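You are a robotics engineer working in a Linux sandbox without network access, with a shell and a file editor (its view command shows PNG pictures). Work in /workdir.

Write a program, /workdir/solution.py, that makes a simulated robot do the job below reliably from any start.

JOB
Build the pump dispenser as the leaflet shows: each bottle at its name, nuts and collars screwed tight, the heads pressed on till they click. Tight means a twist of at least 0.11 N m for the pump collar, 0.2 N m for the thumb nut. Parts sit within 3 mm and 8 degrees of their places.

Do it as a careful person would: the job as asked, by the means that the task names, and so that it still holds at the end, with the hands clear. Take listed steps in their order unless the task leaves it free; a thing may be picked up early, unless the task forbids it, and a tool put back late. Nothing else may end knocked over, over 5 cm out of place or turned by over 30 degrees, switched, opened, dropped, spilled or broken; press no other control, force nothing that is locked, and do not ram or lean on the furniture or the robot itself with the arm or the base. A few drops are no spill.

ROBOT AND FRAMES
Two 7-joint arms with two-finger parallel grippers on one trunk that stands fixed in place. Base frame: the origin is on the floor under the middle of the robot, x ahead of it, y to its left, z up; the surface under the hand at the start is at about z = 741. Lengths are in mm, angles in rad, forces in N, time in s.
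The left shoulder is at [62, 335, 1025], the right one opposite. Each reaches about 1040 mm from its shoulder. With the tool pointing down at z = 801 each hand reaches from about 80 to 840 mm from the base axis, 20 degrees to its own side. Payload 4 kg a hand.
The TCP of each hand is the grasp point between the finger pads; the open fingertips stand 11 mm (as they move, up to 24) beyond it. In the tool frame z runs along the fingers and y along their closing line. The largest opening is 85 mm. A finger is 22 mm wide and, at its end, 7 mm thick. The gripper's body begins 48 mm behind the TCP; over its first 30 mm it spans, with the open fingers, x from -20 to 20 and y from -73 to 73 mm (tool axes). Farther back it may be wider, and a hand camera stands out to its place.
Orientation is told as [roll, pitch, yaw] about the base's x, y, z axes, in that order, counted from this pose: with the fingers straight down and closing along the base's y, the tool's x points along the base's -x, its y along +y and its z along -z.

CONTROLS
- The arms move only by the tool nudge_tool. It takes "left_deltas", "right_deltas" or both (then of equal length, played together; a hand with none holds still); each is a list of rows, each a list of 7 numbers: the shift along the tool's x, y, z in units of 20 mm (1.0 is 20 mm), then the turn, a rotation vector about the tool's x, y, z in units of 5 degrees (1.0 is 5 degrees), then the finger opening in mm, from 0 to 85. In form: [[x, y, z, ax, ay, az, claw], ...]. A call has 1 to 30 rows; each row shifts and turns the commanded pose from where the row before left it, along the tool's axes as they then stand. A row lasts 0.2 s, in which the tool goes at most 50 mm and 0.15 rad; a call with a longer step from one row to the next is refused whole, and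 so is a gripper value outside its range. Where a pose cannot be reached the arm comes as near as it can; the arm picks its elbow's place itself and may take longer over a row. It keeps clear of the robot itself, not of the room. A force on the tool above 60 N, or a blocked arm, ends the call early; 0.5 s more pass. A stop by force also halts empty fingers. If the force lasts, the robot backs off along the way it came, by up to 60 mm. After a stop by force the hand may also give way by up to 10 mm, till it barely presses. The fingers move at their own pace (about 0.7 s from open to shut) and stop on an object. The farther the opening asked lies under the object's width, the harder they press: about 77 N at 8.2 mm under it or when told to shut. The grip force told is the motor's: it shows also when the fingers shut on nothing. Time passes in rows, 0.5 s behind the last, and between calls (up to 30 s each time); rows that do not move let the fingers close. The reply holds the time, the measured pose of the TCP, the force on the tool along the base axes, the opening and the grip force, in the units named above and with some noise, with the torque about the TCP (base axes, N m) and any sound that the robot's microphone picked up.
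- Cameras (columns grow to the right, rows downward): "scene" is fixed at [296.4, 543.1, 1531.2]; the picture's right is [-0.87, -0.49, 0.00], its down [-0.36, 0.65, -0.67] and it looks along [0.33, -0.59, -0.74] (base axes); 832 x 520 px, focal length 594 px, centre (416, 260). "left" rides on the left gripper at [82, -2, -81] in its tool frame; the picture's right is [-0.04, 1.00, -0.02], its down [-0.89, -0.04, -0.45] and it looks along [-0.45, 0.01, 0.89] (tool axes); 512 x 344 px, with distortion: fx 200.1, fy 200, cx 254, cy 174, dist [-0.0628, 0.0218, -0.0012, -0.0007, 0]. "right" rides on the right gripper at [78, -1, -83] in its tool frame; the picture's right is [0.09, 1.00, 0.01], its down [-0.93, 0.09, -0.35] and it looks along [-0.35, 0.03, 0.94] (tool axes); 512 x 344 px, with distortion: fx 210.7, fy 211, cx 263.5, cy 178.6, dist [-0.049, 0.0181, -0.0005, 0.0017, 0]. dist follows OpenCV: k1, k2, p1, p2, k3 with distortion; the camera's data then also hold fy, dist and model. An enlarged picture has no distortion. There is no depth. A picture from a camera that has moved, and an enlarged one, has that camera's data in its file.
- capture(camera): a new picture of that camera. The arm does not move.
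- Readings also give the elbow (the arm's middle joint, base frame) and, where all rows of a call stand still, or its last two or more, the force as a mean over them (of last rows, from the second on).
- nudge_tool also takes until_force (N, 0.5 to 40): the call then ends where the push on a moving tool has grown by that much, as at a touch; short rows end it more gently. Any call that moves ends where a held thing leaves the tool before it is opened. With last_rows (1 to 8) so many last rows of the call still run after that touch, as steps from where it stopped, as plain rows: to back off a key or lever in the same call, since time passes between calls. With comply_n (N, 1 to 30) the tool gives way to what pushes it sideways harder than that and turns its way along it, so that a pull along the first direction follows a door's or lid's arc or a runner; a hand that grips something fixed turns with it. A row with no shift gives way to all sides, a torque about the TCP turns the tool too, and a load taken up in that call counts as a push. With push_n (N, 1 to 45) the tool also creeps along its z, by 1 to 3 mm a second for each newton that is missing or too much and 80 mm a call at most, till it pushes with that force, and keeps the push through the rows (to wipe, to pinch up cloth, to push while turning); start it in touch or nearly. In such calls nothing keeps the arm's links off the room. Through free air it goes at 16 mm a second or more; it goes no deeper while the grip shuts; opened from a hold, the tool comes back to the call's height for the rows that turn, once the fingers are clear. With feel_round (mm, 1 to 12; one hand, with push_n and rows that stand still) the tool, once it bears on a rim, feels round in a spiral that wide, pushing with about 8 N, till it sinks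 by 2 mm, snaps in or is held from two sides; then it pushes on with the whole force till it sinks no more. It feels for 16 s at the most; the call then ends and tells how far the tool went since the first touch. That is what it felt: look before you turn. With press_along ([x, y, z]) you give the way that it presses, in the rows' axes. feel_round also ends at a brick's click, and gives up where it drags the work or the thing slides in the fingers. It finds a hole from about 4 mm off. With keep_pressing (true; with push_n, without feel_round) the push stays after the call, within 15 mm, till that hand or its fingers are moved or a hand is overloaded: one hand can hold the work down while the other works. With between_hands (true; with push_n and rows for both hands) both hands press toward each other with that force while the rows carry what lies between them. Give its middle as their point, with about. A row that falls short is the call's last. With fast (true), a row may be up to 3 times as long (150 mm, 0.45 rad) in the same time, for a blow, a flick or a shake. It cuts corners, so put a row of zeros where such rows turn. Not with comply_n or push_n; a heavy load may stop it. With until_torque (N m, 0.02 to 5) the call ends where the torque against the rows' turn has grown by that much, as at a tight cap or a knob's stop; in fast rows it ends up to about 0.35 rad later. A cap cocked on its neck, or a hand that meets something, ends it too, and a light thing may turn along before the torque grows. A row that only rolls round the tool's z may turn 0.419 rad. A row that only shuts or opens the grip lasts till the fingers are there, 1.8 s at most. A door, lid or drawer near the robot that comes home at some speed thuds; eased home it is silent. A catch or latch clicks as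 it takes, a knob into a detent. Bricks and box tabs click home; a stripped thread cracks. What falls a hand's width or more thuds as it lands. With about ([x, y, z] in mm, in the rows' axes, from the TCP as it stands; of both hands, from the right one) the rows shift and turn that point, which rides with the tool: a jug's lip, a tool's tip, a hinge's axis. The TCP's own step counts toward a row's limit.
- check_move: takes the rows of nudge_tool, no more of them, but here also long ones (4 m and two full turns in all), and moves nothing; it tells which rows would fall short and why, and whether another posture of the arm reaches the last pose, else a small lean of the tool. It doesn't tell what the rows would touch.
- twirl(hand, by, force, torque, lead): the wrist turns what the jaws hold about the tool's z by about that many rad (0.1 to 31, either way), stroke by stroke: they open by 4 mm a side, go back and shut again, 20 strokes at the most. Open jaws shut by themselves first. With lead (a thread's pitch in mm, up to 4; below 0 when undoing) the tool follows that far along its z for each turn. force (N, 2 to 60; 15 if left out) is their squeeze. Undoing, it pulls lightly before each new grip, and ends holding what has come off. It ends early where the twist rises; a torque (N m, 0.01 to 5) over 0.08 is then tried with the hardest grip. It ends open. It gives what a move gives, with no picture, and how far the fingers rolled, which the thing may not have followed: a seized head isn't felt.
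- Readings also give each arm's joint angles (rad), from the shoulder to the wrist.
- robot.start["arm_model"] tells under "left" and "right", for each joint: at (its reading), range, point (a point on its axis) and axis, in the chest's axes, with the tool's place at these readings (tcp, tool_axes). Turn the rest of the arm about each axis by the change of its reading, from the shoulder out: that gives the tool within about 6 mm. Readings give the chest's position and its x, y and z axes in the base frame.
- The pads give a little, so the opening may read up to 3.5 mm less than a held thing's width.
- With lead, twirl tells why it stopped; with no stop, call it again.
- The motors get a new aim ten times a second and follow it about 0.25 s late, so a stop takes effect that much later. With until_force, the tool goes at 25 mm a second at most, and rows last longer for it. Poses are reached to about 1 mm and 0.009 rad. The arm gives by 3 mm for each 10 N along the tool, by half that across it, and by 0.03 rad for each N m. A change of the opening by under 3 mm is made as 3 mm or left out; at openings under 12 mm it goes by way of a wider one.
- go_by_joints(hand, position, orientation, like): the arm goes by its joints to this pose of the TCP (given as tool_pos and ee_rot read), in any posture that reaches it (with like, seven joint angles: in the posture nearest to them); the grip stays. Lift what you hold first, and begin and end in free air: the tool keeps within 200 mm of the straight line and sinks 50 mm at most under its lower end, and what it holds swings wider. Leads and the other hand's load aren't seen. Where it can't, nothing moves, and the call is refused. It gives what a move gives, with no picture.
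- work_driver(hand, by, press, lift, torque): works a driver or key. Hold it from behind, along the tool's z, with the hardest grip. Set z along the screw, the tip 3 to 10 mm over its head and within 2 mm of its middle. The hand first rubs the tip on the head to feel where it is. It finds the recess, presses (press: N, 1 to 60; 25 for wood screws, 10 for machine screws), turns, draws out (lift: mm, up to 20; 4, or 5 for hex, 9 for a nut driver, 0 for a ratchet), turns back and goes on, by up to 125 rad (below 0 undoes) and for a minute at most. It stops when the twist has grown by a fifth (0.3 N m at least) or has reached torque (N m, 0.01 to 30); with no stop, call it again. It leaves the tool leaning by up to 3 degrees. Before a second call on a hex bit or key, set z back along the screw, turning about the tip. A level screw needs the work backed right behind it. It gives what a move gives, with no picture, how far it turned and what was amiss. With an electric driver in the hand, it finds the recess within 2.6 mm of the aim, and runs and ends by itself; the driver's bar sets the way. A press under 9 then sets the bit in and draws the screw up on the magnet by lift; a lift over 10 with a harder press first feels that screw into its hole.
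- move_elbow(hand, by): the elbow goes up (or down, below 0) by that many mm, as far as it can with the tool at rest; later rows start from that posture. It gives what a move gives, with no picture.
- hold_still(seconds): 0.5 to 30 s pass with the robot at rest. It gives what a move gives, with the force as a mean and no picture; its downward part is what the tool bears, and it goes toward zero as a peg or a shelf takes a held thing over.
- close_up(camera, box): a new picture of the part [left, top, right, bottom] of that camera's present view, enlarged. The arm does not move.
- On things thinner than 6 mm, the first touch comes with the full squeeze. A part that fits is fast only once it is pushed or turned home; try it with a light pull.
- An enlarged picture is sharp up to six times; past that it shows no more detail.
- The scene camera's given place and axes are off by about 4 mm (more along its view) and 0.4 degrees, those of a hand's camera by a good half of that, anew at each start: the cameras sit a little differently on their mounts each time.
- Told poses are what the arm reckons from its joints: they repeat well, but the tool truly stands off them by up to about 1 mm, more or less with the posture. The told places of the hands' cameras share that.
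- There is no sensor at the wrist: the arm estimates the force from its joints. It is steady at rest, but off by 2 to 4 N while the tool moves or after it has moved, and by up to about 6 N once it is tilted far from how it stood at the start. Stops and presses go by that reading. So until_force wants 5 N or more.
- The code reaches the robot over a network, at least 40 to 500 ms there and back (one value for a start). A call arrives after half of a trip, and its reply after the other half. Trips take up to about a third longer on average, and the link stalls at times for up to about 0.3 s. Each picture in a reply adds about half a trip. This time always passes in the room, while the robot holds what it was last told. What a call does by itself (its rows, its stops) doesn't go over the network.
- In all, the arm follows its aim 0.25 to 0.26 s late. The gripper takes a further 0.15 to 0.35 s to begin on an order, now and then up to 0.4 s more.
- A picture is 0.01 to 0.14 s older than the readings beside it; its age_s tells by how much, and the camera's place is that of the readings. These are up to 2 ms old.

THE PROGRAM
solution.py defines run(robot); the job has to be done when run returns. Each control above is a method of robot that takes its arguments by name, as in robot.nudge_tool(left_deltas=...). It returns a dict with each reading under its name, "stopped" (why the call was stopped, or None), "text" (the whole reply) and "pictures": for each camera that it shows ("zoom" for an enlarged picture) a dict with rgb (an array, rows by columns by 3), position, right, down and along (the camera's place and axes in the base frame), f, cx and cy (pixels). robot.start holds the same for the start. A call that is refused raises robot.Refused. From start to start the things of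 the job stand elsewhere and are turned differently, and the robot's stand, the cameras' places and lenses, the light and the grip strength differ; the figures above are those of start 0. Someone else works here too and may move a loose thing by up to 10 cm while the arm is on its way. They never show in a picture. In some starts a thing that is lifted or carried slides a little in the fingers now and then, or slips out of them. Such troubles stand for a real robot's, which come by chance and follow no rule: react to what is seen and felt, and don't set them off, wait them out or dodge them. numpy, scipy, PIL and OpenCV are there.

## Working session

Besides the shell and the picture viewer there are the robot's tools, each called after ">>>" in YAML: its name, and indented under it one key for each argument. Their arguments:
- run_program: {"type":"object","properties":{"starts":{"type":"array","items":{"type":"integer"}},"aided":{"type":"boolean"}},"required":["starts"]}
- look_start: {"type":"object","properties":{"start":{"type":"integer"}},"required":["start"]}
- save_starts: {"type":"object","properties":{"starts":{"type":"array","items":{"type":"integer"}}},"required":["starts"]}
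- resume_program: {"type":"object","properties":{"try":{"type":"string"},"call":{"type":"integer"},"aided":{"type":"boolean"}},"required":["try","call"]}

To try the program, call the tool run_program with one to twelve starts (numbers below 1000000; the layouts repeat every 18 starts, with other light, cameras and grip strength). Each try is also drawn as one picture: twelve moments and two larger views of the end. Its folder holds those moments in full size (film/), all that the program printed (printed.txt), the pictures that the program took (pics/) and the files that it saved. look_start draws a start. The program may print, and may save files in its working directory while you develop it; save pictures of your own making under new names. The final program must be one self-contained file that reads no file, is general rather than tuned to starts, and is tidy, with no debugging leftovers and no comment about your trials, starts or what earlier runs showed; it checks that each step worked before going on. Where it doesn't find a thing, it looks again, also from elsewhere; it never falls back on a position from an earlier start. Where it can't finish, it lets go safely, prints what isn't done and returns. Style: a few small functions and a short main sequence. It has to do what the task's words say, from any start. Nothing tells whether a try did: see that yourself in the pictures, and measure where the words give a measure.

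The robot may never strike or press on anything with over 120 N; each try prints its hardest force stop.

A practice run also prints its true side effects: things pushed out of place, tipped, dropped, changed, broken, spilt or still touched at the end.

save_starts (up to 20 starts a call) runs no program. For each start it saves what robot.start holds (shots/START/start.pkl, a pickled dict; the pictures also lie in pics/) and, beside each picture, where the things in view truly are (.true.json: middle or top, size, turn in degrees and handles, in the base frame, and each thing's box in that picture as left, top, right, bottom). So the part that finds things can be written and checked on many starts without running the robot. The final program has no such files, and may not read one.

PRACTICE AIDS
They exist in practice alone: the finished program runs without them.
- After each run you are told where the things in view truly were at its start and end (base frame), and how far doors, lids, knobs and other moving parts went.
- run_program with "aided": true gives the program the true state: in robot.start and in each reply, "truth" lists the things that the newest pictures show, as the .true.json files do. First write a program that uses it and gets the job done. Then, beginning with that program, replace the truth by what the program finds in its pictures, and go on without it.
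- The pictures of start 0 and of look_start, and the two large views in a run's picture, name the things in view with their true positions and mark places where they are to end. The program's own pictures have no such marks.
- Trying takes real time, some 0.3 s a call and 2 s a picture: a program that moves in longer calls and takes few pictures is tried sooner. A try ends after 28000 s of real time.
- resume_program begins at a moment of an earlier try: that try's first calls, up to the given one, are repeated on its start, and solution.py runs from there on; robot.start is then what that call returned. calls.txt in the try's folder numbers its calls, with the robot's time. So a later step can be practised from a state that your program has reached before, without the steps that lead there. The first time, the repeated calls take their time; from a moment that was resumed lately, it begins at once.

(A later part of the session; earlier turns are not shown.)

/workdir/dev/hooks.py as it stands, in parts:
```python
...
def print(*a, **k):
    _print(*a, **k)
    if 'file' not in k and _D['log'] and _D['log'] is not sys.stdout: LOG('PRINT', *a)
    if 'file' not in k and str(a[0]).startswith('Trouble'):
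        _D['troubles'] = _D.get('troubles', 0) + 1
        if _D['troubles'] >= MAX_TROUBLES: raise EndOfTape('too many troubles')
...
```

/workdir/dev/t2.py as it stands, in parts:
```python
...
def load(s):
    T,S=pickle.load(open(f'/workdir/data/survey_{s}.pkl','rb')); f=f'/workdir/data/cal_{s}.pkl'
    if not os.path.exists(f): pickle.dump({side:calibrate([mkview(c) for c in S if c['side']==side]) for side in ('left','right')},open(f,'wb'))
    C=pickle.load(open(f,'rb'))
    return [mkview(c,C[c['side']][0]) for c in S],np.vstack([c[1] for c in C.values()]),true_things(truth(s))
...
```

```bash
cd /workdir && cat src/a_geometry.py src/h_look.py; cat dev/j2.py dev/sim_plan.py dev/build.sh
```

```text
"""Builds the pump dispenser: bottles, locking bar, thumb nuts, pumps, collars and heads.

Poses are 4 x 4 matrices in the base frame, lengths are in mm and angles in rad.
"""
import copy
import itertools
from collections import namedtuple
from functools import lru_cache

import cv2
import numpy as np
from scipy.optimize import least_squares
from scipy.spatial.transform import Rotation


class Trouble(Exception):
    """A step did not work out; it may be tried again."""


# ---------------------------------------------------------------- poses

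def frame(at=(0, 0, 0), turn=(0, 0, 0)):
    pose = np.eye(4)
    pose[:3, :3], pose[:3, 3] = Rotation.from_rotvec(turn).as_matrix(), at
    return pose


def upright(at, yaw=0.0):
    return frame(at, (0, 0, yaw))


def hand_pose(at, yaw, tilt=0.0):
    """Fingers down, the camera on the side `yaw`, the fingertips swung that way by `tilt`."""
    return upright(at, yaw) @ frame(turn=(0, -tilt, 0)) @ frame(turn=(np.pi, 0, 0))


def shifted(pose, by):
    return frame(by) @ pose


def raised(pose, by):
    return shifted(pose, (0, 0, by))


def apply(pose, points):
    return np.asarray(points, float) @ pose[:3, :3].T + pose[:3, 3]


def turn_of(pose):
    return Rotation.from_matrix(pose[:3, :3]).as_rotvec()


def heading(vector):
    return np.arctan2(vector[1], vector[0])


def wrapped(angle):
    return (angle + np.pi) % (2 * np.pi) - np.pi


def length(vectors):
    return np.linalg.norm(vectors, axis=-1)


def unit(vectors):
    return vectors / (length(vectors)[..., None] + 1e-12)


inverse = np.linalg.inv


# ---------------------------------------------------------------- keeping track of things

# for the left hand: place, yaw and tilt
STATIONS = [((470, 260, 1020), 2.3, -0.1), ((560, 120, 1010), 1.3, 0), ((640, 60, 1020), 0.45, 0.55),
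            ((730, 110, 1020), 0.2, 0.6), ((720, 250, 1020), 0.1, 0.6), ((660, 400, 1010), -0.1, 0.5),
            ((480, 330, 1000), 0, 0.4), ((490, 130, 990), 0.2, 0.4), ((620, 240, 1000), -1.7, 0)]
LEVELS = (0, 14, 30, 116.5, 133.5)  # where a part can land: the table, the base, the pockets, the bar and the necks
LIKELY, SURE = 0.3, 0.42  # the share of a thing's edges that has to be found from afar, and from close by


def survey(bench, arm):
    """Pictures of one half of the table, each time from somewhat other places."""
    arm.claw, views = 85, []
    drift = np.multiply((30, 40, 0), np.sin(arm.surveys * np.array([-2, 1, 0])))
    for (x, y, z), yaw, tilt in STATIONS:
        go(bench, arm, arm.within_reach(hand_pose((x, y * arm.sign, z) + drift, -yaw * arm.sign, tilt)), wait=5)
        views.append(arm.look())
    arm.surveys += 1
    return views


def find_parts(bench, views):
    """Finds the parts as they are laid out. Where two are seen at one spot, the one that fits better counts."""
    seen, chosen = [], []
    for shape, foot in (("bar", 11), ("pump top", 12), ("bottle", 0), ("nut", 0), ("collar", 0), ("head top", 0)):
        sample = Thing(shape, upright((0, 0, bench.table + foot * bench.scale)), bench.scale)
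        taken = bench.others() + [thing for thing, share in seen if share > 0.48]
        seen += [(thing._replace(kind=shape.split()[0]), share) for thing, share in find(sample, views, 9, taken)]
    for thing, share in sorted(seen, key=lambda pair: -pair[1]):
        wanted = sum(other.kind == thing.kind for other in chosen) < len(PARTS[thing.kind].places)
        if share > LIKELY and wanted and not any(overlap(thing, other) for other in chosen):
            chosen.append(thing)
    for kind in PARTS:
        things = sorted((thing for thing in chosen if thing.kind == kind), key=lambda thing: -thing.at[1])
        numbers = bottle_numbers(bench, views, things) if kind == "bottle" else range(len(things))
        for number, thing in zip(numbers, things):
            bench.found(f"{kind} {number + 1}", thing)


def bottle_numbers(bench, views, bottles):
    """For each bottle, the number of the name tag on the stand that has its colour."""
    tags = [colour(views, bench.things["stand"].point(outline(tag._replace(half_x=16.5, half_y=3.5), 2.0)[0]))
            for tag in TAGS]
    tones = [colour(facing(views, bottle), bottle.point(outline(block(18, 15, 93), 2.0)[0])) for bottle in bottles]
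    return min(itertools.permutations(range(3), len(bottles)),
               key=lambda order: sum(length(unit(tags[number]) - unit(tone)) for number, tone in zip(order, tones)))


def take_stock(bench):
    """Looks over the table with both hands, calibrates their cameras, and finds everything."""
    views, marks = [], np.empty((0, 3))
    for arm in bench.arms:
        arm.unfold()
        own = survey(bench, arm)
        arm.mount_error, shared = calibrate(own)
        for view in own:
            view.pose = view.told @ arm.mount_error
        views, marks = views + own, np.vstack([marks, shared])
    stand, share = find_stand(views)
    if share < SURE:
        raise Trouble("the stand is not to be seen")
    bench.table, bench.scale = stand.at[2], stand.scale
    parts = {name: stand._replace(kind=kind) for name, kind, _ in STEPS}
    bench.things = {"stand": stand, "leaflet": find_leaflet(marks[marks[:, 2] > bench.table + 15]), **parts}
    bench.missing = set(parts)
    find_parts(bench, views)
    if any(bench.things[name].kind in ("bottle", "bar", "pump") for name in bench.missing):
        raise Trouble("not to be seen: " + ", ".join(sorted(bench.missing)))
    first, middle, last = (bench.things[f"pump {number}"].at for number in (1, 2, 3))
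    bench.things["rack"] = Thing("rack", upright((*middle[:2], bench.table), heading(last - first)), bench.scale)
    bench.bar_rest = bench.things["bar 1"].at


def find_anchor(bench, views):
    old = bench.things[bench.anchor]
    seen, share = best_of(find(old, views, 3, bench.others("stand", *bench.seats), level=True))
    if share > LIKELY:
        seen = seen.turned(np.pi * (np.cos(seen.yaw - old.yaw) < 0))
        bench.move_stand(seen.pose @ inverse(old.pose) @ bench.things["stand"].pose)
        bench.missing -= {"stand", bench.anchor}


def find_cradle(bench, views):
    """Finds what the bar lay on, if that shows by now."""
    bench.things.pop("cradle", None)
    sample, others = Thing("cradle", upright((0, 0, bench.table)), bench.scale), bench.others()
    cradle, share = best_of(find(sample, [view.without(others) for view in views], 3, others,
                                 lambda guess: length(guess.at - bench.bar_rest) < 120, level=True))
    if share > LIKELY:
        bench.found("cradle", cradle)


def call_roll(bench, views):
    """Sees which of the loose parts, and of the fitted ones that were missed, are where they should be."""
    for name, _, _ in STEPS:
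        thing, others = bench.things[name], bench.others(name)
        if (name in bench.missing) == (name in bench.seats) and name != bench.in_hand and facing(views, thing, others):
            if recognise(thing, facing(views, thing, others), 2, 4, others, level=True)[1] > LIKELY:
                bench.missing.discard(name)
            else:
                bench.missing.add(name)
                bench.seats.pop(name, None)


def suspects(bench, views, name):
    """What looks like a missing part, where it was, in a free place, or fallen: pairs of thing and share, best first."""
    thing, stand, others = bench.things[name], bench.things["stand"], bench.others()
    part, masked = PARTS[thing.kind], [view.without(others) for view in views]

    def possible(guess):
        gap, height = clearance(guess, others), guess.bottom - bench.table
        return gap > -9 and clearance(guess, [stand]) > -5.5 * bench.scale and height > -4 and (gap < 8 or height < 5)

    def promise(pair):
        suspect, share = pair
        far = min(length(suspect.middle - place) for place in (thing.middle, stand.middle))
        cells = np.round(suspect.point(suspect.edges(suspect.middle + (0, 0, 1000))[0])[:, :2] / GRAIN)
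        return (0.12 - share) * np.sqrt(len(np.unique(cells, axis=0))) / (1 + (far / 300) ** 4)

    samples = [at_rest(thing, rest, (0, 0, bench.table + level * bench.scale)) for rest in part.rests for level in LEVELS]
    fallen = sorted((pair for sample in samples for pair in find(sample, masked, 3, others, possible)), key=promise)
    seen = [with_lean(guess, views, others) for guess, share in fallen[:4] if share > 0.15]
    seen = [(suspect, share - max(likeness_beside(suspect, views, others) - 0.25, 0))
            for suspect, share in seen if possible(suspect)]
    for guess in [thing] + [thing.posed(bench.goals(thing.kind, place)[0]) for place in part.places]:
        if not any(overlap(guess, other) for other in others if other.kind == thing.kind):
            guess, share = recognise(guess, facing(views, guess, others), 14, 30, others)
            seen += [with_lean(guess, views, others)] if share > 0.15 else []
    return sorted(seen, key=promise)


def track_down(bench, views, name):
    """Takes enlarged pictures, from three sides, of what looks like a missing part, and settles on the best."""
    tried, seen = [], []
    for suspect, _ in suspects(bench, views, name):
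        if len(tried) < 3 and best_of(seen)[1] < 0.5 and not any(overlap(suspect, old) for old in tried):
            tried.append(suspect)
            closer = []
            for view in sorted(facing(views, suspect, bench.others(), 3), key=lambda view: view.arm.sign):
                go(bench, view.arm, view.told @ inverse(view.arm.mount), wait=5)
                closer.append(view.arm.look(suspect.face, suspect.span + 80))
            seen += suspects(bench, closer, name)[:1] if closer else []
    if best_of(seen)[1] > SURE:
        bench.found(name, best_of(seen)[0])


def search(bench, wanted):
    """Looks over the table again, with the empty hands, if one of the wanted things is not where it was."""
    if bench.missing & wanted:
        views = [view for arm in bench.arms if not arm.load for view in survey(bench, arm)]
        find_anchor(bench, views)
        find_cradle(bench, views)
        if bench.anchor not in bench.missing:
            call_roll(bench, views)
            for name in sorted(bench.missing - set(bench.seats), key=lambda name: name not in wanted):
                track_down(bench, views, name)
    if bench.missing & wanted:
        raise Trouble("not to be seen: " + ", ".join(sorted(bench.missing)))


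def glance(bench, arm, name):
    """Takes a close look at a thing and notes where it is, if it is seen. A fitted part tells where the stand is."""
    thing, fitted = bench.things[name], name == "stand" or name in bench.seats
    view = arm.look(thing.face, thing.span + 35)
    seen, share = recognise(thing, [view], 8, 30 if thing.kind == "head" else 10, bench.others(name), level=fitted)
    if share > SURE and name == bench.anchor:
        bench.move_stand(seen.pose @ inverse(thing.pose) @ bench.things["stand"].pose)
    elif share > SURE and fitted:
        bench.move_stand(shifted(bench.things["stand"].pose, seen.at - thing.at))
        bench.fitted(name, seen)
    elif share > SURE:
        bench.things[name] = seen
    return share > SURE


def inspect(bench, arm, name):
    if not glance(bench, arm, name):
        bench.missing.add(name)
        raise Trouble(f"the {name} is not where it was")
    return bench.things[name]


def after_sliding(held, view, pads):
    """A held thing as it lies now, if it has clearly slid or swung between the pads."""
    most = 3 if held.kind in PITCHES else 12
    swung = [held.posed(pads @ frame(turn=(0, swing, 0)) @ inverse(pads) @ held.pose)
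             for swing in np.radians(np.arange(-most, most + 1, 1.5))]
    guess = best_guess(swung, np.mgrid[-8:9, 0:1, -8:9].reshape(3, -1).T @ pads[:3, :3].T, [view])
    kept, kept_share = fit(held, [view], (0.5, 0.5, 0.5, 0.3, 0.5, 0.3, 0), 1.2, axes=pads)
    slid, slid_share = fit(guess, [view], (4, 0.5, 4, 0.3, 4, 0.3, 0), 1.5, axes=pads)
    points = shown_edges(view, kept, ())[0]
    apart = length(np.cross(slid.point(points) - kept.point(points), unit(kept.point(points) - view.eye)))
    if max(kept_share, slid_share) < SURE:
        return held
    return slid if slid_share > kept_share + 0.1 and (apart > 1.2).sum() > len(points) / 3 else kept


def after_rolling(head, view, pads):
    """A held head as its nozzle points now. The rest of it mirrors the hand too well to show where it lies."""
    nozzles = [Thing("nozzle", head.pose @ upright((0, 0, 0), roll), head.scale) for roll in np.radians(range(-40, 41))]
    nozzle = best_guess(nozzles, np.outer(np.linspace(-1, 1, 5), pads[:3, 1]), [view])
    seen, share = fit(head.posed(nozzle.pose), [view], (1, 1, 0, 0, 0, 4, 0), 1.2, axes=head.pose)
    roll = turn_of(inverse(head.pose) @ seen.pose)[2]
    return head.posed(head.pose @ upright((0, 0, 0), roll)) if head.stands and share > LIKELY and abs(roll) > 0.08 else head


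def check_hold(arm):
    """Looks at the load and notes how it lies between the fingers."""
    view = arm.look(arm.held.face, arm.held.span + 45, at_load=True)
    seen = (after_rolling if arm.load.kind == "head" else after_sliding)(arm.held, view, arm.pose @ frame((0, 0, 10)))
    arm.load = arm.load.posed(inverse(arm.pose) @ seen.pose)


exec(open('/workdir/dev/lib.py').read())
import re
def signed(self,pose):
    wrist = pose[:3, 3] - WRIST * pose[:3, 2] - self.shoulder
    reach, way = length(wrist), unit(wrist)
    angle = np.arccos(np.clip((FOREARM ** 2 + reach ** 2 - UPPER_ARM ** 2) / (2 * FOREARM * reach), -1, 1))
    up=unit((0, 0, 1) - way * way[2:])
    inward=-way*np.sin(angle)-up*np.cos(angle)
    return np.arcsin(inward@pose[:3,2])
R=[]
for d in sys.argv[1:]:
    t=read_tape(f'/workdir/runs/{d}/tape.pkl'); steps=[(int(l.split()[0]),' '.join(l.split()[2:5])[:22]) for l in open(f'/workdir/runs/{d}/log.txt') if re.match(r'\s*\d+\s+\S+ (PICK|INSERT|STEADY|SURV|SET_|DRAW|TRACK)',l)]
    for s in ('left','right'):
        arm=Arm(_Bot(t),s); seen=set(); on=False
        for i,(n,k,r) in enumerate(t):
            if n=='go_by_joints' and k['hand']==s: on=True
            if not on or isinstance(r,str) or s+'_deltas' not in k: continue
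            q=np.array(r[s+'_joint angles']); arm.read(r); st=[x for x in steps if x[0]<i][-1]
            R.append((*q,*arm.posture(arm.pose),signed(arm,arm.pose),'out of reach' in r['text']))
            if (q[5]<.15 or 'out of reach' in r['text']) and st not in seen and len(seen)<4:
                seen.add(st); print(d[9:],s[0],i,st[1],q,np.array(arm.posture(arm.pose)),'%.2f'%signed(arm,arm.pose),'SHORT'*('out of reach' in r['text']))
np.save('/tmp/j2.npy',R)
exec(open('/workdir/dev/lib.py').read())
class Fake:
    def __init__(s,n): s.start=pickle.load(open(f'/workdir/shots/{n}/start.pkl','rb'))
def bench_for(n):
    b=Bench(Fake(n)); TT=true_things(truth(n)); st=[t for t in TT if t.kind=='stand'][0]; b.table=st.at[2]; b.scale=st.scale; b.things['stand']=st
    for kind in PARTS:
        for i,t in enumerate(sorted((t for t in TT if t.kind==kind),key=lambda t:-t.at[1])):
            if kind not in('bar','pump'): t=t.posed(raised(t.pose,b.table-t.at[2]))
            b.things[f'{kind} {i+1}']=t
    p=[t.at for t in TT if t.kind=='pump']; b.things['rack']=Thing('rack',upright((*np.mean(p,0)[:2],b.table),heading(p[0]-p[1])),b.scale); b.bar_rest=b.things['bar 1'].at
    return b
if __name__=='__main__':
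  for n in map(int,sys.argv[1:]):
    b=bench_for(n); st=b.things['stand']; t0=time.time(); o=overreach(b,[st.pose])[0]; print(n,'over %.0f'%o,end=' ')
    if o>0:
        p=better_stand_pose(b); b.move_stand(p); print('move',(p[:2,3]-st.at[:2]).round(),'%.0f'%np.degrees(b.things['stand'].yaw-st.yaw),'gap %.0f'%min(b.things['stand'].gap(t.point(skin(t.kind))) for t in b.others('stand')),end=' ')
    for kind,part in PARTS.items():
        print('|',kind,end=' ')
        for i,x in enumerate(part.places):
            name=f'{kind} {i+1}'
            if name not in b.things: continue
            if kind=='bottle': x=part.places[(i+n)%3]
            goals=[b.seat(kind,x,part.stroke)@upright((0,0,0),a) for a in np.radians(part.turns)]
            for _ in range(3):
                try: plan,direct=plan_for(b,name,goals)
                except Trouble as e: print('FAIL',end=' '); break
                if not plan: print('NONE',end=' '); break
                print('%s%d%s'%(plan.arm.side[0],round(np.degrees(np.arcsin(plan.grip[2,0]))),'' if direct else '>'),end=' ')
                b.things[name]=b.things[name].posed(plan.goal)
                if direct: break
            b.fitted(name,b.things[name].posed(raised(goals[0],-part.stroke*b.scale)))
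            if kind in PITCHES:
                w=b.things[name]; poses=turning_poses(w); arm,helper=sorted(b.arms,key=lambda arm: arm.strain(poses).min()+9*(arm.sign*x>0))
                try: p=steadying_pose(b,helper,w); print('(%s%d,%d)'%(helper.side[0],np.degrees(np.arccos(-p[2,2])),Thing('twirl',upright(w.at),1).gap(apply(p,hand_points(0)),150)),end=' ')
                except Trouble: print('(FAIL)',end=' ')
    print('t %.0f'%(time.time()-t0),flush=True)
#!/bin/bash
# build.sh final | dev [extra python line]
cd /workdir; cat src/*.py > solution.py
if [ "$1" != final ]; then cat dev/hooks.py >> solution.py; shift; for l in "$@"; do if [ -f "$l" ]; then cat "$l"; else echo "$l"; fi >> solution.py; done; fi
python3 -c "import ast;ast.parse(open('solution.py').read())" && wc -l solution.py
```

```bash
cd /workdir; ls; ls -d */ ; cat dev/sum.sh dev/jj.py
```

```text
data
dev
pics
runs
shots
solution.py
src
start0
data/
dev/
pics/
runs/
shots/
src/
start0/
#!/bin/bash
# sum.sh folder [from-call] [to-call]
awk -v a=${2:-0} -v b=${3:-99999} '$1+0>=a && $1+0<=b || $1+0==0' /workdir/runs/$1/log.txt | grep -E "DROP|TRUTH|Trouble|DONE|GAVE|suspects|PICK|SET_|END|Error|RAKE|REFUSED| ! " | grep -v "on purpose" | sed -E 's/  */ /g; s/^ ?([0-9]+) [0-9.]+/\1/; s/([0-9]{2})\.[0-9]/\1/g; s/(refill|dip tube) //; s/(\|[^|]*)\|.*/\1/' | cut -c1-150
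exec(open('/workdir/dev/lib.py').read())
d,s,a,b=sys.argv[1],sys.argv[2],int(sys.argv[3]),int(sys.argv[4])
t=read_tape(f'/workdir/runs/{d}/tape.pkl'); arm=Arm(_Bot(t),s); last=0
for i in range(a,min(b+1,len(t))):
    n,k,r=t[i]
    if isinstance(r,str) or s+'_joint angles' not in r: continue
    q=np.array(r[s+'_joint angles'])
    if abs(q-last).max()<float(sys.argv[5]): continue
    last=q; arm.read(r)
    print(i,len(k.get(s+'_deltas',[])),arm.pose[:3,3].round(),'z',arm.pose[:3,2],'yaw %d'%np.degrees(heading(arm.pose[:,0])),q,np.array(arm.posture(arm.pose)),np.round(r[s+'_elbow']))
```

```bash
cd /workdir && ls runs | tail -12; python3 dev/j2.py $(ls runs | grep -E '^04[02]') 2>&1 | cut -c1-170 | head -40
```

```text
039_start43
040_start44
040_start45
040_start46
040_start47
040_start49
040_start50
041_start46
042_start54
042_start55
042_start56
042_start59
55 r 621 STEADY_STAND right col [-0.8  1.3 -1.   1.9  0.2 -0.2  1.1] [419.9   0.9  -2.9] -0.36 
55 r 817 STEADY_STAND right hea [-0.9  1.4 -1.2  1.9 -0.6 -0.3  2.1] [420.3   0.9  -2.9] -0.37 
56 r 363 STEADY_STAND right col [-0.5  0.9 -1.   2.2 -0.8 -0.8 -2. ] [328.5   0.5   0.1] -0.49 
56 r 391 PICK_UP collar 2 [-0.5  1.8 -2.1  2.  -1.  -2.1 -3.1] [406.5   0.1  -0.4] 0.08 SHORT
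56 r 398 PICK_UP collar 2 [-0.6  2.  -2.4  1.8 -1.1 -2.1 -3.1] [457.4   0.4  -1.6] 0.34 SHORT
56 r 408 INSERT right collar [-0.6  2.  -2.5  1.7 -1.1 -2.1 -3.1] [491.4   0.6  -1.5] 0.47 SHORT
```

```bash
cd /workdir && cat src/b_shapes.py; cat dev/hooks.py
```

```text
# ---------------------------------------------------------------- shapes

Prism = namedtuple("Prism", "x y half_x half_y corner low high")
# solids take up room; rims are level outlines, the plainest first; rods show contours
Shape = namedtuple("Shape", "solids rims rods")
Rod = namedtuple("Rod", "radius start end")


def disc(radius, low, high=None, x=0):
    return Prism(x, 0, radius, radius, radius, low, low if high is None else high)


def block(half_x, half_y, low, high=None, x=0, y=0, corner=0):
    return Prism(x, y, half_x, half_y, corner, low, low if high is None else high)


def post(radius, low, high, x=0, y=0):
    return Rod(radius, (x, y, low), (x, y, high))


POCKETS, POSTS = (-60, 0, 60), (-116, 116)
TAGS = [block(18.1, 5, 14, x=x, y=-34.2) for x in POCKETS]
COLUMNS = [(*piece, x) for x in POSTS for piece in ((6.5, 14, 108.5), (3, 108.5, 128.3))]
CRADLE = [block(5.2, 27, 0, 13, x=x) for x in (-84.5, 84.5)] + [block(79, 8, 0, 4.2)]
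SHAPES = {
    "stand": Shape([block(135, 42.5, 0, 13), block(88.6, 24.6, 13, 28)] + [disc(*column) for column in COLUMNS],
                   TAGS + [block(135, 42.5, 13, corner=1)]
                   + [block(*size, x=x) for x in POCKETS for size in ((28.6, 24.6, 30), (23.6, 19.6, 28))]
                   + [disc(radius, z, x=x) for x in POSTS for radius, z in ((6.5, 108.5), (2, 129.3))],
                   [post(*column) for column in COLUMNS]),
    "bottle": Shape([block(23, 19, 0, 93, corner=2.5), disc(11.7, 93, 119.2)],
                    [disc(8.7, 119.2), disc(11.7, 119.5)] + [block(22.7, 18.7, z, corner=2.5) for z in (93, 1)],
                    [post(2.5, 2, 91, x, y) for x in (-20.5, 20.5) for y in (-16.5, 16.5)] + [post(11.8, 95, 119)]),
    "bar": Shape([block(132, 19, 0, 8)],
                 [block(132, 19, z) for z in (8, 0)] + [disc(13, 8, x=x) for x in POCKETS]
                 + [disc(3.7, 8, x=x) for x in POSTS], []),
    "nut": Shape([disc(13.5, 4, 13.7), disc(7.8, 0, 4)],
                 [disc(13.1, 14), disc(3.75, 14), disc(13.4, 4), disc(7.8, 0), disc(4.2, 0)],
                 [post(13.5, 4, 13.5), post(7.8, 0, 4)]),
    "pump": Shape([disc(2.3, 0, 69), disc(8, 69, 96), disc(11.5, 96, 98.4), disc(6, 98, 118), disc(3.5, 118, 124.2)],
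                  [disc(11.5, 98.4), disc(6, 118), disc(3.3, 124.4), disc(2.3, 0)],
                  [post(6, 99, 117.5), post(3.5, 118.5, 124), post(8, 69, 96), post(2.3, 0, 63)]),
    "collar": Shape([disc(16.5, 0, 20.6)], [disc(16.45, 20.6), disc(7.25, 21), disc(16.5, 0), disc(13, 0)],
                    [post(16.5, 0, 20)]),
    "head": Shape([disc(11.4, 0, 14), disc(9.5, 14, 16), block(0.2, 12.5, 6, 13, y=-23), block(2.6, 9, 14, y=-20)],
                  [disc(9.5, 16), disc(11.4, 14), disc(11.4, 8.7), disc(11.4, 0), disc(5.4, 0)],
                  [Rod(2.4, (0, -11.5, 11.5), (0, -30, 11.5)), Rod(2.4, (0, -30, 11.5), (0, -34.5, 7.5)),
                   post(11.4, 0, 14)]),
    "cradle": Shape(CRADLE, [piece._replace(low=piece.high) for piece in CRADLE], []),
    "rack": Shape([block(80, 19.5, 100, 109), block(80, 32, 0, 6)] + [block(5, 19.5, 6, 100, x=x) for x in (-75, 75)],
                  [], []),
    "leaflet": Shape([block(200, 150, -200, 0, y=150)], [], []),
    "twirl": Shape([disc(35, 0, 45), disc(76, 45, 100), disc(112, 95, 500)], [], []),
}
SHAPES["pump top"] = SHAPES["pump"]._replace(rims=SHAPES["pump"].rims[:3], rods=SHAPES["pump"].rods[:2])
SHAPES["head top"] = SHAPES["head"]._replace(rims=SHAPES["head"].rims[:2], rods=SHAPES["head"].rods[:2])
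SHAPES["nozzle"] = SHAPES["head top"]._replace(rims=[])


@lru_cache(maxsize=None)
def outline(prism, spacing):
    """Points along a prism's lower outline, and the outward normals there."""
    points, normals = [], []
    core = np.array([prism.half_x, prism.half_y, 0]) - [prism.corner, prism.corner, 0]
    for quarter in range(4):
        out, along = np.round(upright((0, 0, 0), quarter * np.pi / 2)[:3, :2].T)
        count = int(np.ceil(abs(core @ along) / spacing))
        for t in (np.arange(count) * 2 + 1) / max(count, 1) - 1:
            points.append(core * (out + t * along))
            normals.append(out)
        count = int(np.ceil(np.sqrt(prism.corner) * 5 / spacing))
        for angle in (np.arange(count) + 0.5) / max(count, 1) * np.pi / 2:
            points.append(core * (out + along))
            normals.append(out * np.cos(angle) + along * np.sin(angle))
    normals = np.array(normals)
    return points + normals * prism.corner + [prism.x, prism.y, prism.low], normals


def contour(rod, eye, side):
    """Points along one side of a rod as it is seen from `eye`, and the rod's direction at each."""
    axis, sight = np.subtract(rod.end, rod.start), eye - rod.start
    count, way = int(length(axis) / 2.5) + 1, unit(axis)
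    across = np.cross(way, sight)
    near = min(rod.radius / (length(across) + 1e-9), 1)
    offset = rod.radius * (near * np.cross(unit(across), way) + side * np.sqrt(1 - near ** 2) * unit(across))
    count *= near < 1
    return rod.start + offset + np.outer((np.arange(count) + 0.5) / count, axis), np.tile(way, (count, 1))


@lru_cache(maxsize=None)
def skin(kind):
    """Points all round a shape."""
    return np.vstack([outline(solid, 3.0)[0] + (0, 0, z) for solid in SHAPES[kind].solids
                      for z in np.linspace(0, solid.high - solid.low, int(solid.high - solid.low) // 12 + 2)])


def distance_to(prisms, points):
    """Signed distance from points to the nearest of some prisms."""
    nearest = np.full(points.shape[:-1], np.inf)
    for p in prisms:
        x = abs(points[..., 0] - p.x) - p.half_x + p.corner
        y = abs(points[..., 1] - p.y) - p.half_y + p.corner
        z = abs(points[..., 2] - (p.low + p.high) / 2) - (p.high - p.low) / 2
        across = np.where((x > 0) & (y > 0), np.hypot(x, y), np.maximum(x, y)) - p.corner
        nearest = np.minimum(nearest, np.where((across > 0) & (z > 0), np.hypot(across, z), np.maximum(across, z)))
    return nearest


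class Thing(namedtuple("Thing", "kind pose scale")):
    """A shape at a pose. All parts of one kit share their scale."""

    @property
    def at(self):
        return self.pose[:3, 3]

    @property
    def yaw(self):
        return heading(self.pose[:, 0])

    @property
    def middle(self):
        return self.point((0, 0, skin(self.kind)[:, 2].max() / 2))

    @property
    def face(self):
        return self.point((0, 0, SHAPES[self.kind].rims[0].low)) if self.stands else self.middle

    @property
    def surface(self):
        return self.point(skin(self.kind))

    @property
    def bottom(self):
        return self.surface[:, 2].min()

    @property
    def span(self):
        return np.ptp(self.surface[:, :2], axis=0).max()

    @property
    def lean(self):
        return np.arccos(np.clip(self.pose[2, 2], -1, 1))

    @property
    def stands(self):
        return self.lean < 0.5

    def posed(self, pose):
        return self._replace(pose=pose)

    def turned(self, yaw):
        return self.posed(upright(self.middle, yaw) @ shifted(self.pose, -self.middle))

    def point(self, local):
        return apply(self.pose, np.multiply(local, self.scale))

    def distance(self, points):
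        local = (points - self.at) @ self.pose[:3, :3] / self.scale
        return distance_to(SHAPES[self.kind].solids, local) * self.scale

    def gap(self, points, limit=30.0):
        """For each row of points the distance of the nearest, or `limit` if that is less."""
        local = (points - self.at) @ self.pose[:3, :3] / self.scale
        near = ((local > skin(self.kind).min(0) - limit) & (local < skin(self.kind).max(0) + limit)).all(-1)
        gaps = np.full(near.shape, float(limit))
        gaps[near] = distance_to(SHAPES[self.kind].solids, local[near]) * self.scale
        return gaps.min(-1, initial=limit)

    def edges(self, eye, others=()):
        """Points on the edges that can be seen from `eye` and the edges' directions, in the shape's frame."""
        shape, eye_here = SHAPES[self.kind], apply(inverse(self.pose), eye) / self.scale
        lines = [(points, np.cross((0, 0, 1), normals)) for rim in shape.rims for points, normals in [outline(rim, 2.0)]]
        lines += [contour(rod, eye_here, side) for rod in shape.rods for side in (1, -1)]
        points, ways = map(np.vstack, zip(*lines))
        spots = self.point(points)
        sight = spots[:, None] + unit(eye - spots)[:, None] * (np.arange(1, 24)[:, None] ** 1.6 * 0.8)
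        seen = self.distance(sight).min(1) > -0.3
        for other in others:
            seen &= other.gap(sight[:, 1:], 1) > 0.5
        return points[seen], ways[seen]


def fingertip(opening):
    """How far the fingertips stand beyond the TCP."""
    return np.sqrt(57.15 ** 2 - (opening / 2 - 6) ** 2) - 33


def hand_boxes(opening):
    """The hand as boxes in the tool frame, by two opposite corners. Its camera sees the first five."""
    tip, gap = fingertip(opening), opening / 2
    finger = [((-11, gap, tip - 42), (11, gap + 8, tip)), ((-15, gap - 2, tip - 72), (15, gap + 30, tip - 40))]
    body = [((-20, -73, -100), (20, 73, -48)), ((-42, -44, -340), (42, 44, -92)), ((-58, -21, -120), (-30, 21, -78)),
            ((64, -24, -118), (108, 24, -74)), ((40, -46, -170), (76, 46, -135))]
    return np.array(finger + [np.multiply(box, (1, -1, 1)) for box in finger] + body)


SHAPES["hand"] = Shape([block(*abs(b - a)[:2] / 2, a[2], b[2], *(a + b)[:2] / 2) for a, b in hand_boxes(0)], [], [])


@lru_cache(maxsize=None)
def hand_points(opening):
    """Points all round the hand in the tool frame, with a margin that grows away from the fingertips."""
    points = []
    for box in hand_boxes(opening):
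        spacing, margin = (np.interp(box[1, 2], (-90, -20, 0), values) for values in ((18, 11, 5), (6, 1, 0)))
        low, high = box.min(0) - margin, box.max(0) + margin
        grid = np.array(list(itertools.product(*(np.linspace(a, b, int((b - a) / spacing) + 2)
                                                 for a, b in zip(low, high)))))
        points.append(grid[((grid == low) | (grid == high)).any(1)])
    return np.vstack(points)


# ---------------------------------------------------------------- the kit

# places, seat: where the part ends on the stand; stroke: how far above that it rests before it is screwed or
# pressed; entry: how far above that it is free; width: where the fingers hold it; floor, ceiling: how far they may
# reach from its top and from its bottom; turns: the yaws, in degrees, that it may end with; base: the part that it
# goes onto; rests: lean and spin, in degrees, of the ways in which it can lie on the table
Part = namedtuple("Part", "places seat stroke entry width floor ceiling turns base rests")
ANY = tuple(range(0, 360, 15))
PARTS = {
    "bottle": Part(POCKETS, 14, 0, 16, 23.6, 98, 132, (0, 180), None, ((0, 0), (90, 0), (90, 90))),
    "bar": Part((0,), 108.5, 0, 25.5, 38, 0.5, 7.5, (0, 180), None, ((0, 0),)),
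    "nut": Part(POSTS, 116.5, 6.3, 6.5, 27, 2, 12.5, ANY, None, ((0, 0), (90, 0), (180, 0))),
    "pump": Part(POCKETS, 37, 0, 97, 12, 101.5, 132, ANY, "bottle", ((84.7, 0),)),
    "collar": Part(POCKETS, 117.5, 10.2, 34.3, 33, 6, 18, ANY, "pump", ((0, 0), (90, 0), (180, 0))),
    "head": Part(POCKETS, 152.6, 6.6, 3, 22.8, 2, 14.5, (0,), "collar", ((0, 0), (87, 15), (87, 165), (180, 0))),
}
STEPS = [(f"{kind} {number}", kind, place) for kind, part in PARTS.items() for number, place in enumerate(part.places, 1)]
PITCHES = {"nut": 1.0, "collar": 3.0}
TIGHT = 0.35  # N m; more than both threads need, since single readings scatter by 0.1 N m


def width_of(thing):
    return round(PARTS[thing.kind].width * thing.scale)


def grip_on(thing, side, tilt, shallow=0.0):
    """The tool's pose in the frame of a part that it holds."""
    part, corner = PARTS[thing.kind], 11 * abs(np.sin(tilt))
    height = part.floor * thing.scale + corner if np.cos(tilt) > -0.1 else part.ceiling * thing.scale - corner
    tip = apply(upright((0, 0, 0), side), (6 * np.sin(tilt), 0, height))
    return hand_pose(tip, side, tilt) @ frame((0, 0, -fingertip(width_of(thing)) - shallow))


@lru_cache(maxsize=None)
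def all_grips(kind, scale):
    """The grips on a part in which nothing else of it is in the fingers' way, and how shallow they are."""
    thing = Thing(kind, np.eye(4), scale)
    ways = np.array(list(itertools.product(np.radians(ANY), np.radians(np.arange(-180, 180, 7.5)), (0, 2, 4))))
    grips = np.array([grip_on(thing, *way) for way in ways])
    x, y, z = ((thing.surface - grips[:, None, :3, 3]) @ grips[:, :3, :3]).T
    free = ~((abs(x) < 12.5) & (abs(y) > width_of(thing) / 2 + 0.5) & (z < fingertip(width_of(thing)))).any(0)
    return grips[free], ways[free, 2]


def at_rest(thing, rest, spot, yaw=0.0):
    """The thing as it lies with a lean and a spin, its middle over a spot and its top towards `yaw`."""
    lean, spin = np.radians(rest)
    thing = thing.posed(upright((0, 0, 0), yaw) @ frame(turn=(0, lean, 0)) @ upright((0, 0, 0), spin))
    return thing.posed(shifted(thing.pose, spot - np.r_[thing.middle[:2], thing.bottom]))




# ================= dev hooks =================
import pickle, time, os, traceback, sys
np.set_printoptions(precision=1, suppress=True, linewidth=200)
_D = dict(n=0, t=0.0, log=None, pic=0, truth=[], dir='.', bench=None, draw=True)
def LOG(*a):
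    if 'nud' in _D: LOG('   nudges', *_D.pop('nud'))
    print('%4d %6.1f' % (_D['n'], _D['t']), *a, file=_D['log'], flush=True)
_print = print
MAX_TROUBLES = 4
def print(*a, **k):
    _print(*a, **k)
    if 'file' not in k and _D['log'] and _D['log'] is not sys.stdout: LOG('PRINT', *a)
    if 'file' not in k and str(a[0]).startswith('Trouble'):
        _D['troubles'] = _D.get('troubles', 0) + 1
        if _D['troubles'] >= MAX_TROUBLES: raise EndOfTape('too many troubles')
class EndOfTape(BaseException): pass
def read_tape(path):
    out = []
    with open(path, 'rb') as f:
        while True:
            try: out.append(pickle.load(f))
            except Exception: return out
class Proxy:
    def __init__(s, robot, tape=None, upto=0):
        s._r, s._tape, s._upto = robot, tape, upto
        s.Refused = robot.Refused if robot else type('Refused', (Exception,), {})
        s.start = tape[0][2] if tape else robot.start
        s._f = open('tape.pkl', 'wb') if robot else None
        s._save('start', {}, s.start)
    def _save(s, name, kw, r):
        if s._f: pickle.dump((name, kw, r if isinstance(r, str) else dict(r)), s._f); s._f.flush()
    def __getattr__(s, name):
        def call(**kw):
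            _D['n'] += 1
            if s._tape and _D['n'] <= s._upto:
                if _D['n'] >= len(s._tape): raise EndOfTape('end')
                nm, _, r = s._tape[_D['n']]
                if nm != name: raise EndOfTape('diverged at %d: %s vs %s' % (_D['n'], nm, name))
            elif s._r is None: raise EndOfTape('upto')
            else:
                try: r = getattr(s._r, name)(**kw)
                except s.Refused as e: r = str(e)
            s._save(name, kw, r)
            if isinstance(r, str): LOG('REFUSED', name, r); raise s.Refused(r)
            _D['t'] = r.get('time_s', _D['t'])
            if r.get('truth') and r.get('pictures'): _D['truth'] = r['truth']; _jumps(r['truth'])
            if 'feel_round' in kw: LOG('   round', [l for l in r['text'].split('\n') if 'touch' in l or 'fe' in l[:30]])
            extra = [l[:110] for l in r['text'].split('\n') if 'heard' in l or 'reach' in l or 'short' in l]
            if name == 'twirl': LOG('   twirl', kw['torque'], 'rolled', r.get('fingers rolled'), 'z', r[kw['hand'] + '_tool_pos'][2], (r['stopped'] or '')[-50:], extra or '')
            elif extra or (r.get('stopped') and 'until_force' not in kw): LOG('   !', name, r.get('stopped'), extra)
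            return r
        return call
def _jumps(T):
    known = _D.setdefault('known', []); b = _D['bench']
    hands = [a.held.middle for a in b.arms if a.load] if b else []
    for t in T:
        c = np.array(t['centre'])
        if any(length(c - h) < 25 for h in hands): continue
        if not any(k['name'] == t['name'] and length(c - k['centre']) < 12 and abs(k['tilt'] - t['tilt']) < 10 for k in known):
            known.append(t)
            if sum(k['name'] == t['name'] for k in known) > {'dip': 3, 'pum': 3, 'thu': 2}.get(t['name'][:3], 1) and not (b and any(length(x.middle - c) < 16 and abs(np.degrees(x.lean) - t['tilt']) < 10 for x in b.things.values())):
                LOG('TRUTH', t['name'], t['centre'], 'yaw', t['yaw'], 'tilt', t['tilt'])
def _desc(x):
    if isinstance(x, Thing): return '%s@%s y%.1f l%.1f' % (x.kind, x.at if x.stands else x.middle, np.degrees(x.yaw if abs(x.pose[2, 2]) > .9 else heading(x.pose[:, 2])), np.degrees(x.lean))
    if isinstance(x, Plan): return '%s side%d tilt%d' % (x.arm.side, round(np.degrees(wrapped(heading(x.grip[:, 1]) + np.pi / 2))), round(np.degrees(np.arctan2(x.grip[2, 0], -x.grip[2, 2]))))
    if isinstance(x, Arm): return x.side
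    if type(x) is tuple and len(x) == 2: return '%s %.2f' % (_desc(x[0]), x[1])
    if isinstance(x, (str, int, float, bool, np.bool_)): return str(x)
    return ''
def _trace(name, result=False):
    f = globals()[name]
    def g(*a, **k):
        if a and isinstance(a[0], Bench): _D['bench'] = a[0]
        LOG(name.upper(), *filter(None, map(_desc, a)))
        r = f(*a, **k)
        if result: LOG('  ->', _desc(r))
        return r
    globals()[name] = g
def _overlay(view, things, others, label):
    if not _D['draw']: return
    im = (255 * (view.rgb / 255.) ** .75).astype('u1')[:, :, ::-1].copy()
    im[(view.open == 0) & (np.indices(view.open.shape).sum(0) % 6 == 0)] = (255, 0, 255)
    for t, col in zip(things, ((0, 0, 255), (0, 255, 0))):
        p, w = shown_edges(view, t, others)
        for u in view.project(t.point(p)): cv2.circle(im, tuple(int(v) for v in np.round(u)), 1, col, -1)
    cv2.putText(im, '%d %s' % (_D['n'], label), (4, 16), 0, .55, (255, 255, 0), 2)
    os.makedirs(_D['dir'] + '/dbg', exist_ok=True)
    cv2.imwrite(_D['dir'] + '/dbg/%04d_%s.jpg' % (_D['n'], label.split()[0] + '_' + things[0].kind), im)
_fit = fit
def fit(thing, views, freedom, reach=3.0, others=(), axes=None):
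    r = _fit(thing, views, freedom, reach, others, axes)
    if axes is not None and len(views) == 1:
        if freedom[0] > 1: thing = _D['held']
        if freedom[0] == 1: thing = thing.posed(axes)
        _D['held'] = thing
        d = inverse(axes) @ r[0].pose @ inverse(thing.pose) @ axes
        LOG('   hand', thing.kind, 'shift', d[:3, 3], 'turn', np.degrees(turn_of(d)), 'share %.2f' % r[1])
        for t in _D['truth'] if freedom[0] >= 1 else []:
            if length(np.array(t['centre']) - thing.middle) < 30 and {'pump': 'dip'}.get(thing.kind, thing.kind) in t['name']:
                LOG('      true in tool', apply(inverse(axes), t['centre']), 'yaw %d' % np.degrees(wrapped(np.radians(t['yaw']) - heading(axes[:, 0]))), 'tilt', t['tilt'])
        _overlay(views[0], [thing, r[0]], others, '%s %.2f' % ('slid' if freedom[0] > 1 else 'hand', r[1]))
    return r
_recognise = recognise
def recognise(guess, views, spread, swing, others=(), level=False):
    r = _recognise(guess, views, spread, swing, others, level)
    if len(views) == 1:
        LOG('   see', _desc(r[0]), 'moved', r[0].at - guess.at, '%.1f' % np.degrees(wrapped(r[0].yaw - guess.yaw)), 'share %.2f' % r[1])
        _overlay(views[0], [guess, r[0]], others, 'see %.2f' % r[1])
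    return r
_find = find
def find(sample, *a, **k):
    r = _find(sample, *a, **k); 
    if len(a) < 4 or k: LOG('   find', *['%s %.2f |' % (_desc(t), s) for t, s in sorted(r, key=lambda p: -p[1])[:4 if a[1] > 5 else 1]])
    return r
_suspects = suspects
def suspects(*a):
    t0 = time.time(); r = _suspects(*a); LOG('   suspects %.0fs' % (time.time() - t0), *['%s %.2f |' % (_desc(t), s) for t, s in r[:3]]); return r
_feel = Arm.feel_to
def _feel_to(s, goal, *a, **k):
    r = _feel(s, goal, *a, **k); LOG('   feel', r, 'off', s.pose[:3, 3] - goal[:3, 3], 'push', s.push); return r
Arm.feel_to = _feel_to
_shut = Arm.shut
def _shut2(s): _shut(s); LOG('   shut', s.width, 'at', s.pose[:3, 3], 'roll %.1f' % s.roll)
Arm.shut = _shut2
_nudge = Arm.nudge
def _nudge2(s, down=0., turn=0.):
    r = _nudge(s, down, turn); _D.setdefault('nud', []).append('%.2f' % s.twist if turn else '[%+d z%.1f F%.0f%s]' % (down, s.pose[2, 3], s.push, ' SNAP' * ('snap' in r['text'])))
    return r
Arm.nudge = _nudge2
for _n in 'take_stock survey pick_up set_down draw_stand_near insert screw_down fit_part withdraw park steady_stand track_down rake_out aim_nozzle'.split():
    if _n in globals(): _trace(_n)
for _n in 'tighten'.split():
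    if _n in globals(): _trace(_n, True)
_look = Arm.look
def _look2(s, *a, **k):
    v = _look(s, *a, **k); b = _D['bench']
    with open(_D['dir'] + '/looks.pkl', 'ab') as f:
        pickle.dump(dict(n=_D['n'], side=s.side, err=s.mount_error, pose=s.pose, width=s.width, load=s.load and tuple(s.load), args=a, kw=k,
                         things={n: tuple(t) for n, t in b.things.items()}, missing=set(b.missing), seats=dict(b.seats), table=b.table, truth=_D['truth']), f)
    return v
Arm.look = _look2
_run = run
def run(robot):
    _D['log'] = open('log.txt', 'w'); t0 = time.time()
    tape = read_tape('/workdir/runs/%s/tape.pkl' % RESUME[0]) if RESUME else None
    try: _run(Proxy(robot, tape, RESUME[1] if RESUME else 0))
    except EndOfTape as e: LOG('CUT', e); _print('cut:', e)
    except BaseException: LOG(traceback.format_exc()); _print(traceback.format_exc()[-600:])
    LOG('END real %.0f' % (time.time() - t0))
def replay(folder, upto=10 ** 9, log=None, draw=False):
    _D.update(log=log or open(os.devnull, 'w'), dir='/tmp', n=0, draw=draw)
    try: _run(Proxy(None, read_tape('/workdir/runs/%s/tape.pkl' % folder), upto))
    except EndOfTape as e: _print('tape:', e)
    return _D['bench']
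RESUME = None
```

```bash
cd /workdir && python3 dev/j2.py $(ls runs | grep -E '^0(39|40|42)') >/dev/null 2>&1; python3 -c "
import numpy as np
np.set_printoptions(precision=2,suppress=True,linewidth=160)
R=np.load('/tmp/j2.npy'); print(R.shape)
ok=R[:,5]>-1.5
R=R[ok]
print(np.percentile(R,[0,.1,1,5,50,95,99,99.9,100],axis=0))
for lo in np.arange(-.6,1.2,.1):
    m=(R[:,10]>=lo)&(R[:,10]<lo+.1)
    if m.any(): print('%.1f'%lo,m.sum(),'q6',np.percentile(R[m,5],[0,50,100]),'q3',np.percentile(abs(R[m,2]),[50,100]),'q5',np.percentile(abs(R[m,4]),[50,100]),'reach',np.percentile(R[m,7],[0,50,100]),'bend',np.percentile(R[m,8],[0,50,100]))
"
```

```text
(7016, 12)
[[ -0.93  -0.    -1.98   0.12  -2.47  -1.48  -1.97 328.5    0.33  -2.92  -0.59   0.  ]
 [ -0.85   0.01  -1.79   0.28  -2.44  -1.43  -1.95 367.16   0.38  -2.9   -0.52   0.  ]
 [ -0.66   0.17  -0.96   0.44  -1.78  -0.25  -1.53 412.99   0.5   -2.21  -0.15   0.  ]
 [ -0.27   0.27  -0.42   0.51  -1.25   0.52  -1.02 463.34   0.57  -1.13   0.15   0.  ]
 [  0.29   0.94  -0.03   0.98   0.01   1.18  -0.05 650.06   1.18   0.02   1.15   0.  ]
 [  0.69   1.14   0.23   1.8    0.3    1.52   0.89 711.78   1.52   0.9    1.51   0.  ]
 [  0.95   1.35   0.35   1.98   0.54   1.62   1.98 717.4    1.62   1.86   1.54   0.  ]
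 [  1.12   1.58   0.65   2.11   0.68   1.75   2.36 727.51   1.75   2.23   1.57   0.  ]
 [  1.16   1.61   0.69   2.24   0.7    1.84   3.06 733.07   1.83   2.3    1.57   1.  ]]
-0.6 9 q6 [-0.83 -0.81 -0.77] q3 [0.93 0.99] q5 [0.63 0.74] reach [328.5  367.17 368.87] bend [0.51 0.57 0.59]
-0.5 28 q6 [-0.78 -0.26  0.58] q3 [0.99 1.22] q5 [0.53 2.47] reach [328.54 455.56 458.09] bend [0.5  0.89 0.92]
-0.4 8 q6 [-0.29  0.12  0.52] q3 [0.56 1.22] q5 [1.48 2.44] reach [354.11 403.82 420.3 ] bend [0.5  0.72 0.92]
-0.2 80 q6 [0.35 0.42 0.59] q3 [0.19 0.28] q5 [1.82 1.94] reach [446.97 452.01 466.  ] bend [0.52 0.56 0.59]
-0.1 112 q6 [0.23 0.44 0.61] q3 [0.18 0.97] q5 [1.66 1.74] reach [422.13 460.85 518.81] bend [0.54 0.57 0.96]
-0.0 61 q6 [0.3  0.58 0.63] q3 [0.14 0.95] q5 [1.4  1.57] reach [430.78 494.3  506.65] bend [0.57 0.65 0.98]
0.1 81 q6 [0.51 0.66 0.7 ] q3 [0.07 0.29] q5 [1.29 1.36] reach [453.26 513.23 519.29] bend [0.65 0.7  0.73]
0.2 121 q6 [0.68 0.77 0.84] q3 [0.02 0.1 ] q5 [1.16 1.23] reach [475.64 534.11 544.12] bend [0.73 0.79 0.83]
0.3 108 q6 [-1.32  0.83  0.91] q3 [0.05 1.71] q5 [1.08 1.54] reach [477.88 523.47 567.31] bend [0.33 0.85 0.91]
0.4 158 q6 [-1.48  0.79  1.01] q3 [0.08 1.86] q5 [0.93 1.63] reach [464.97 557.46 597.27] bend [0.41 0.78 1.15]
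0.5 352 q6 [-1.48  0.59  1.09] q3 [0.08 1.78] q5 [0.19 1.63] reach [405.48 560.34 656.44] bend [0.5  0.59 1.26]
0.6 495 q6 [-1.48  0.66  1.21] q3 [0.12 1.98] q5 [0.11 1.93] reach [376.48 536.66 663.25] bend [0.6  0.66 1.18]
0.7 404 q6 [0.7  0.78 1.42] q3 [0.15 0.64] q5 [0.16 0.84] reach [432.47 584.91 689.02] bend [0.7  0.77 1.54]
0.8 288 q6 [0.81 0.87 1.76] q3 [0.11 0.68] q5 [0.11 0.81] reach [503.46 604.89 728.54] bend [0.8  0.87 1.75]
0.9 434 q6 [0.9  0.97 1.29] q3 [0.1  0.93] q5 [0.08 0.65] reach [540.55 634.13 707.91] bend [0.9  0.96 1.33]
1.0 453 q6 [1.   1.06 1.32] q3 [0.08 0.94] q5 [0.08 0.62] reach [547.79 648.4  709.37] bend [1.   1.06 1.36]
1.1 620 q6 [1.1  1.17 1.54] q3 [0.09 0.67] q5 [0.08 0.63] reach [475.09 659.55 711.02] bend [1.1  1.16 1.53]
```

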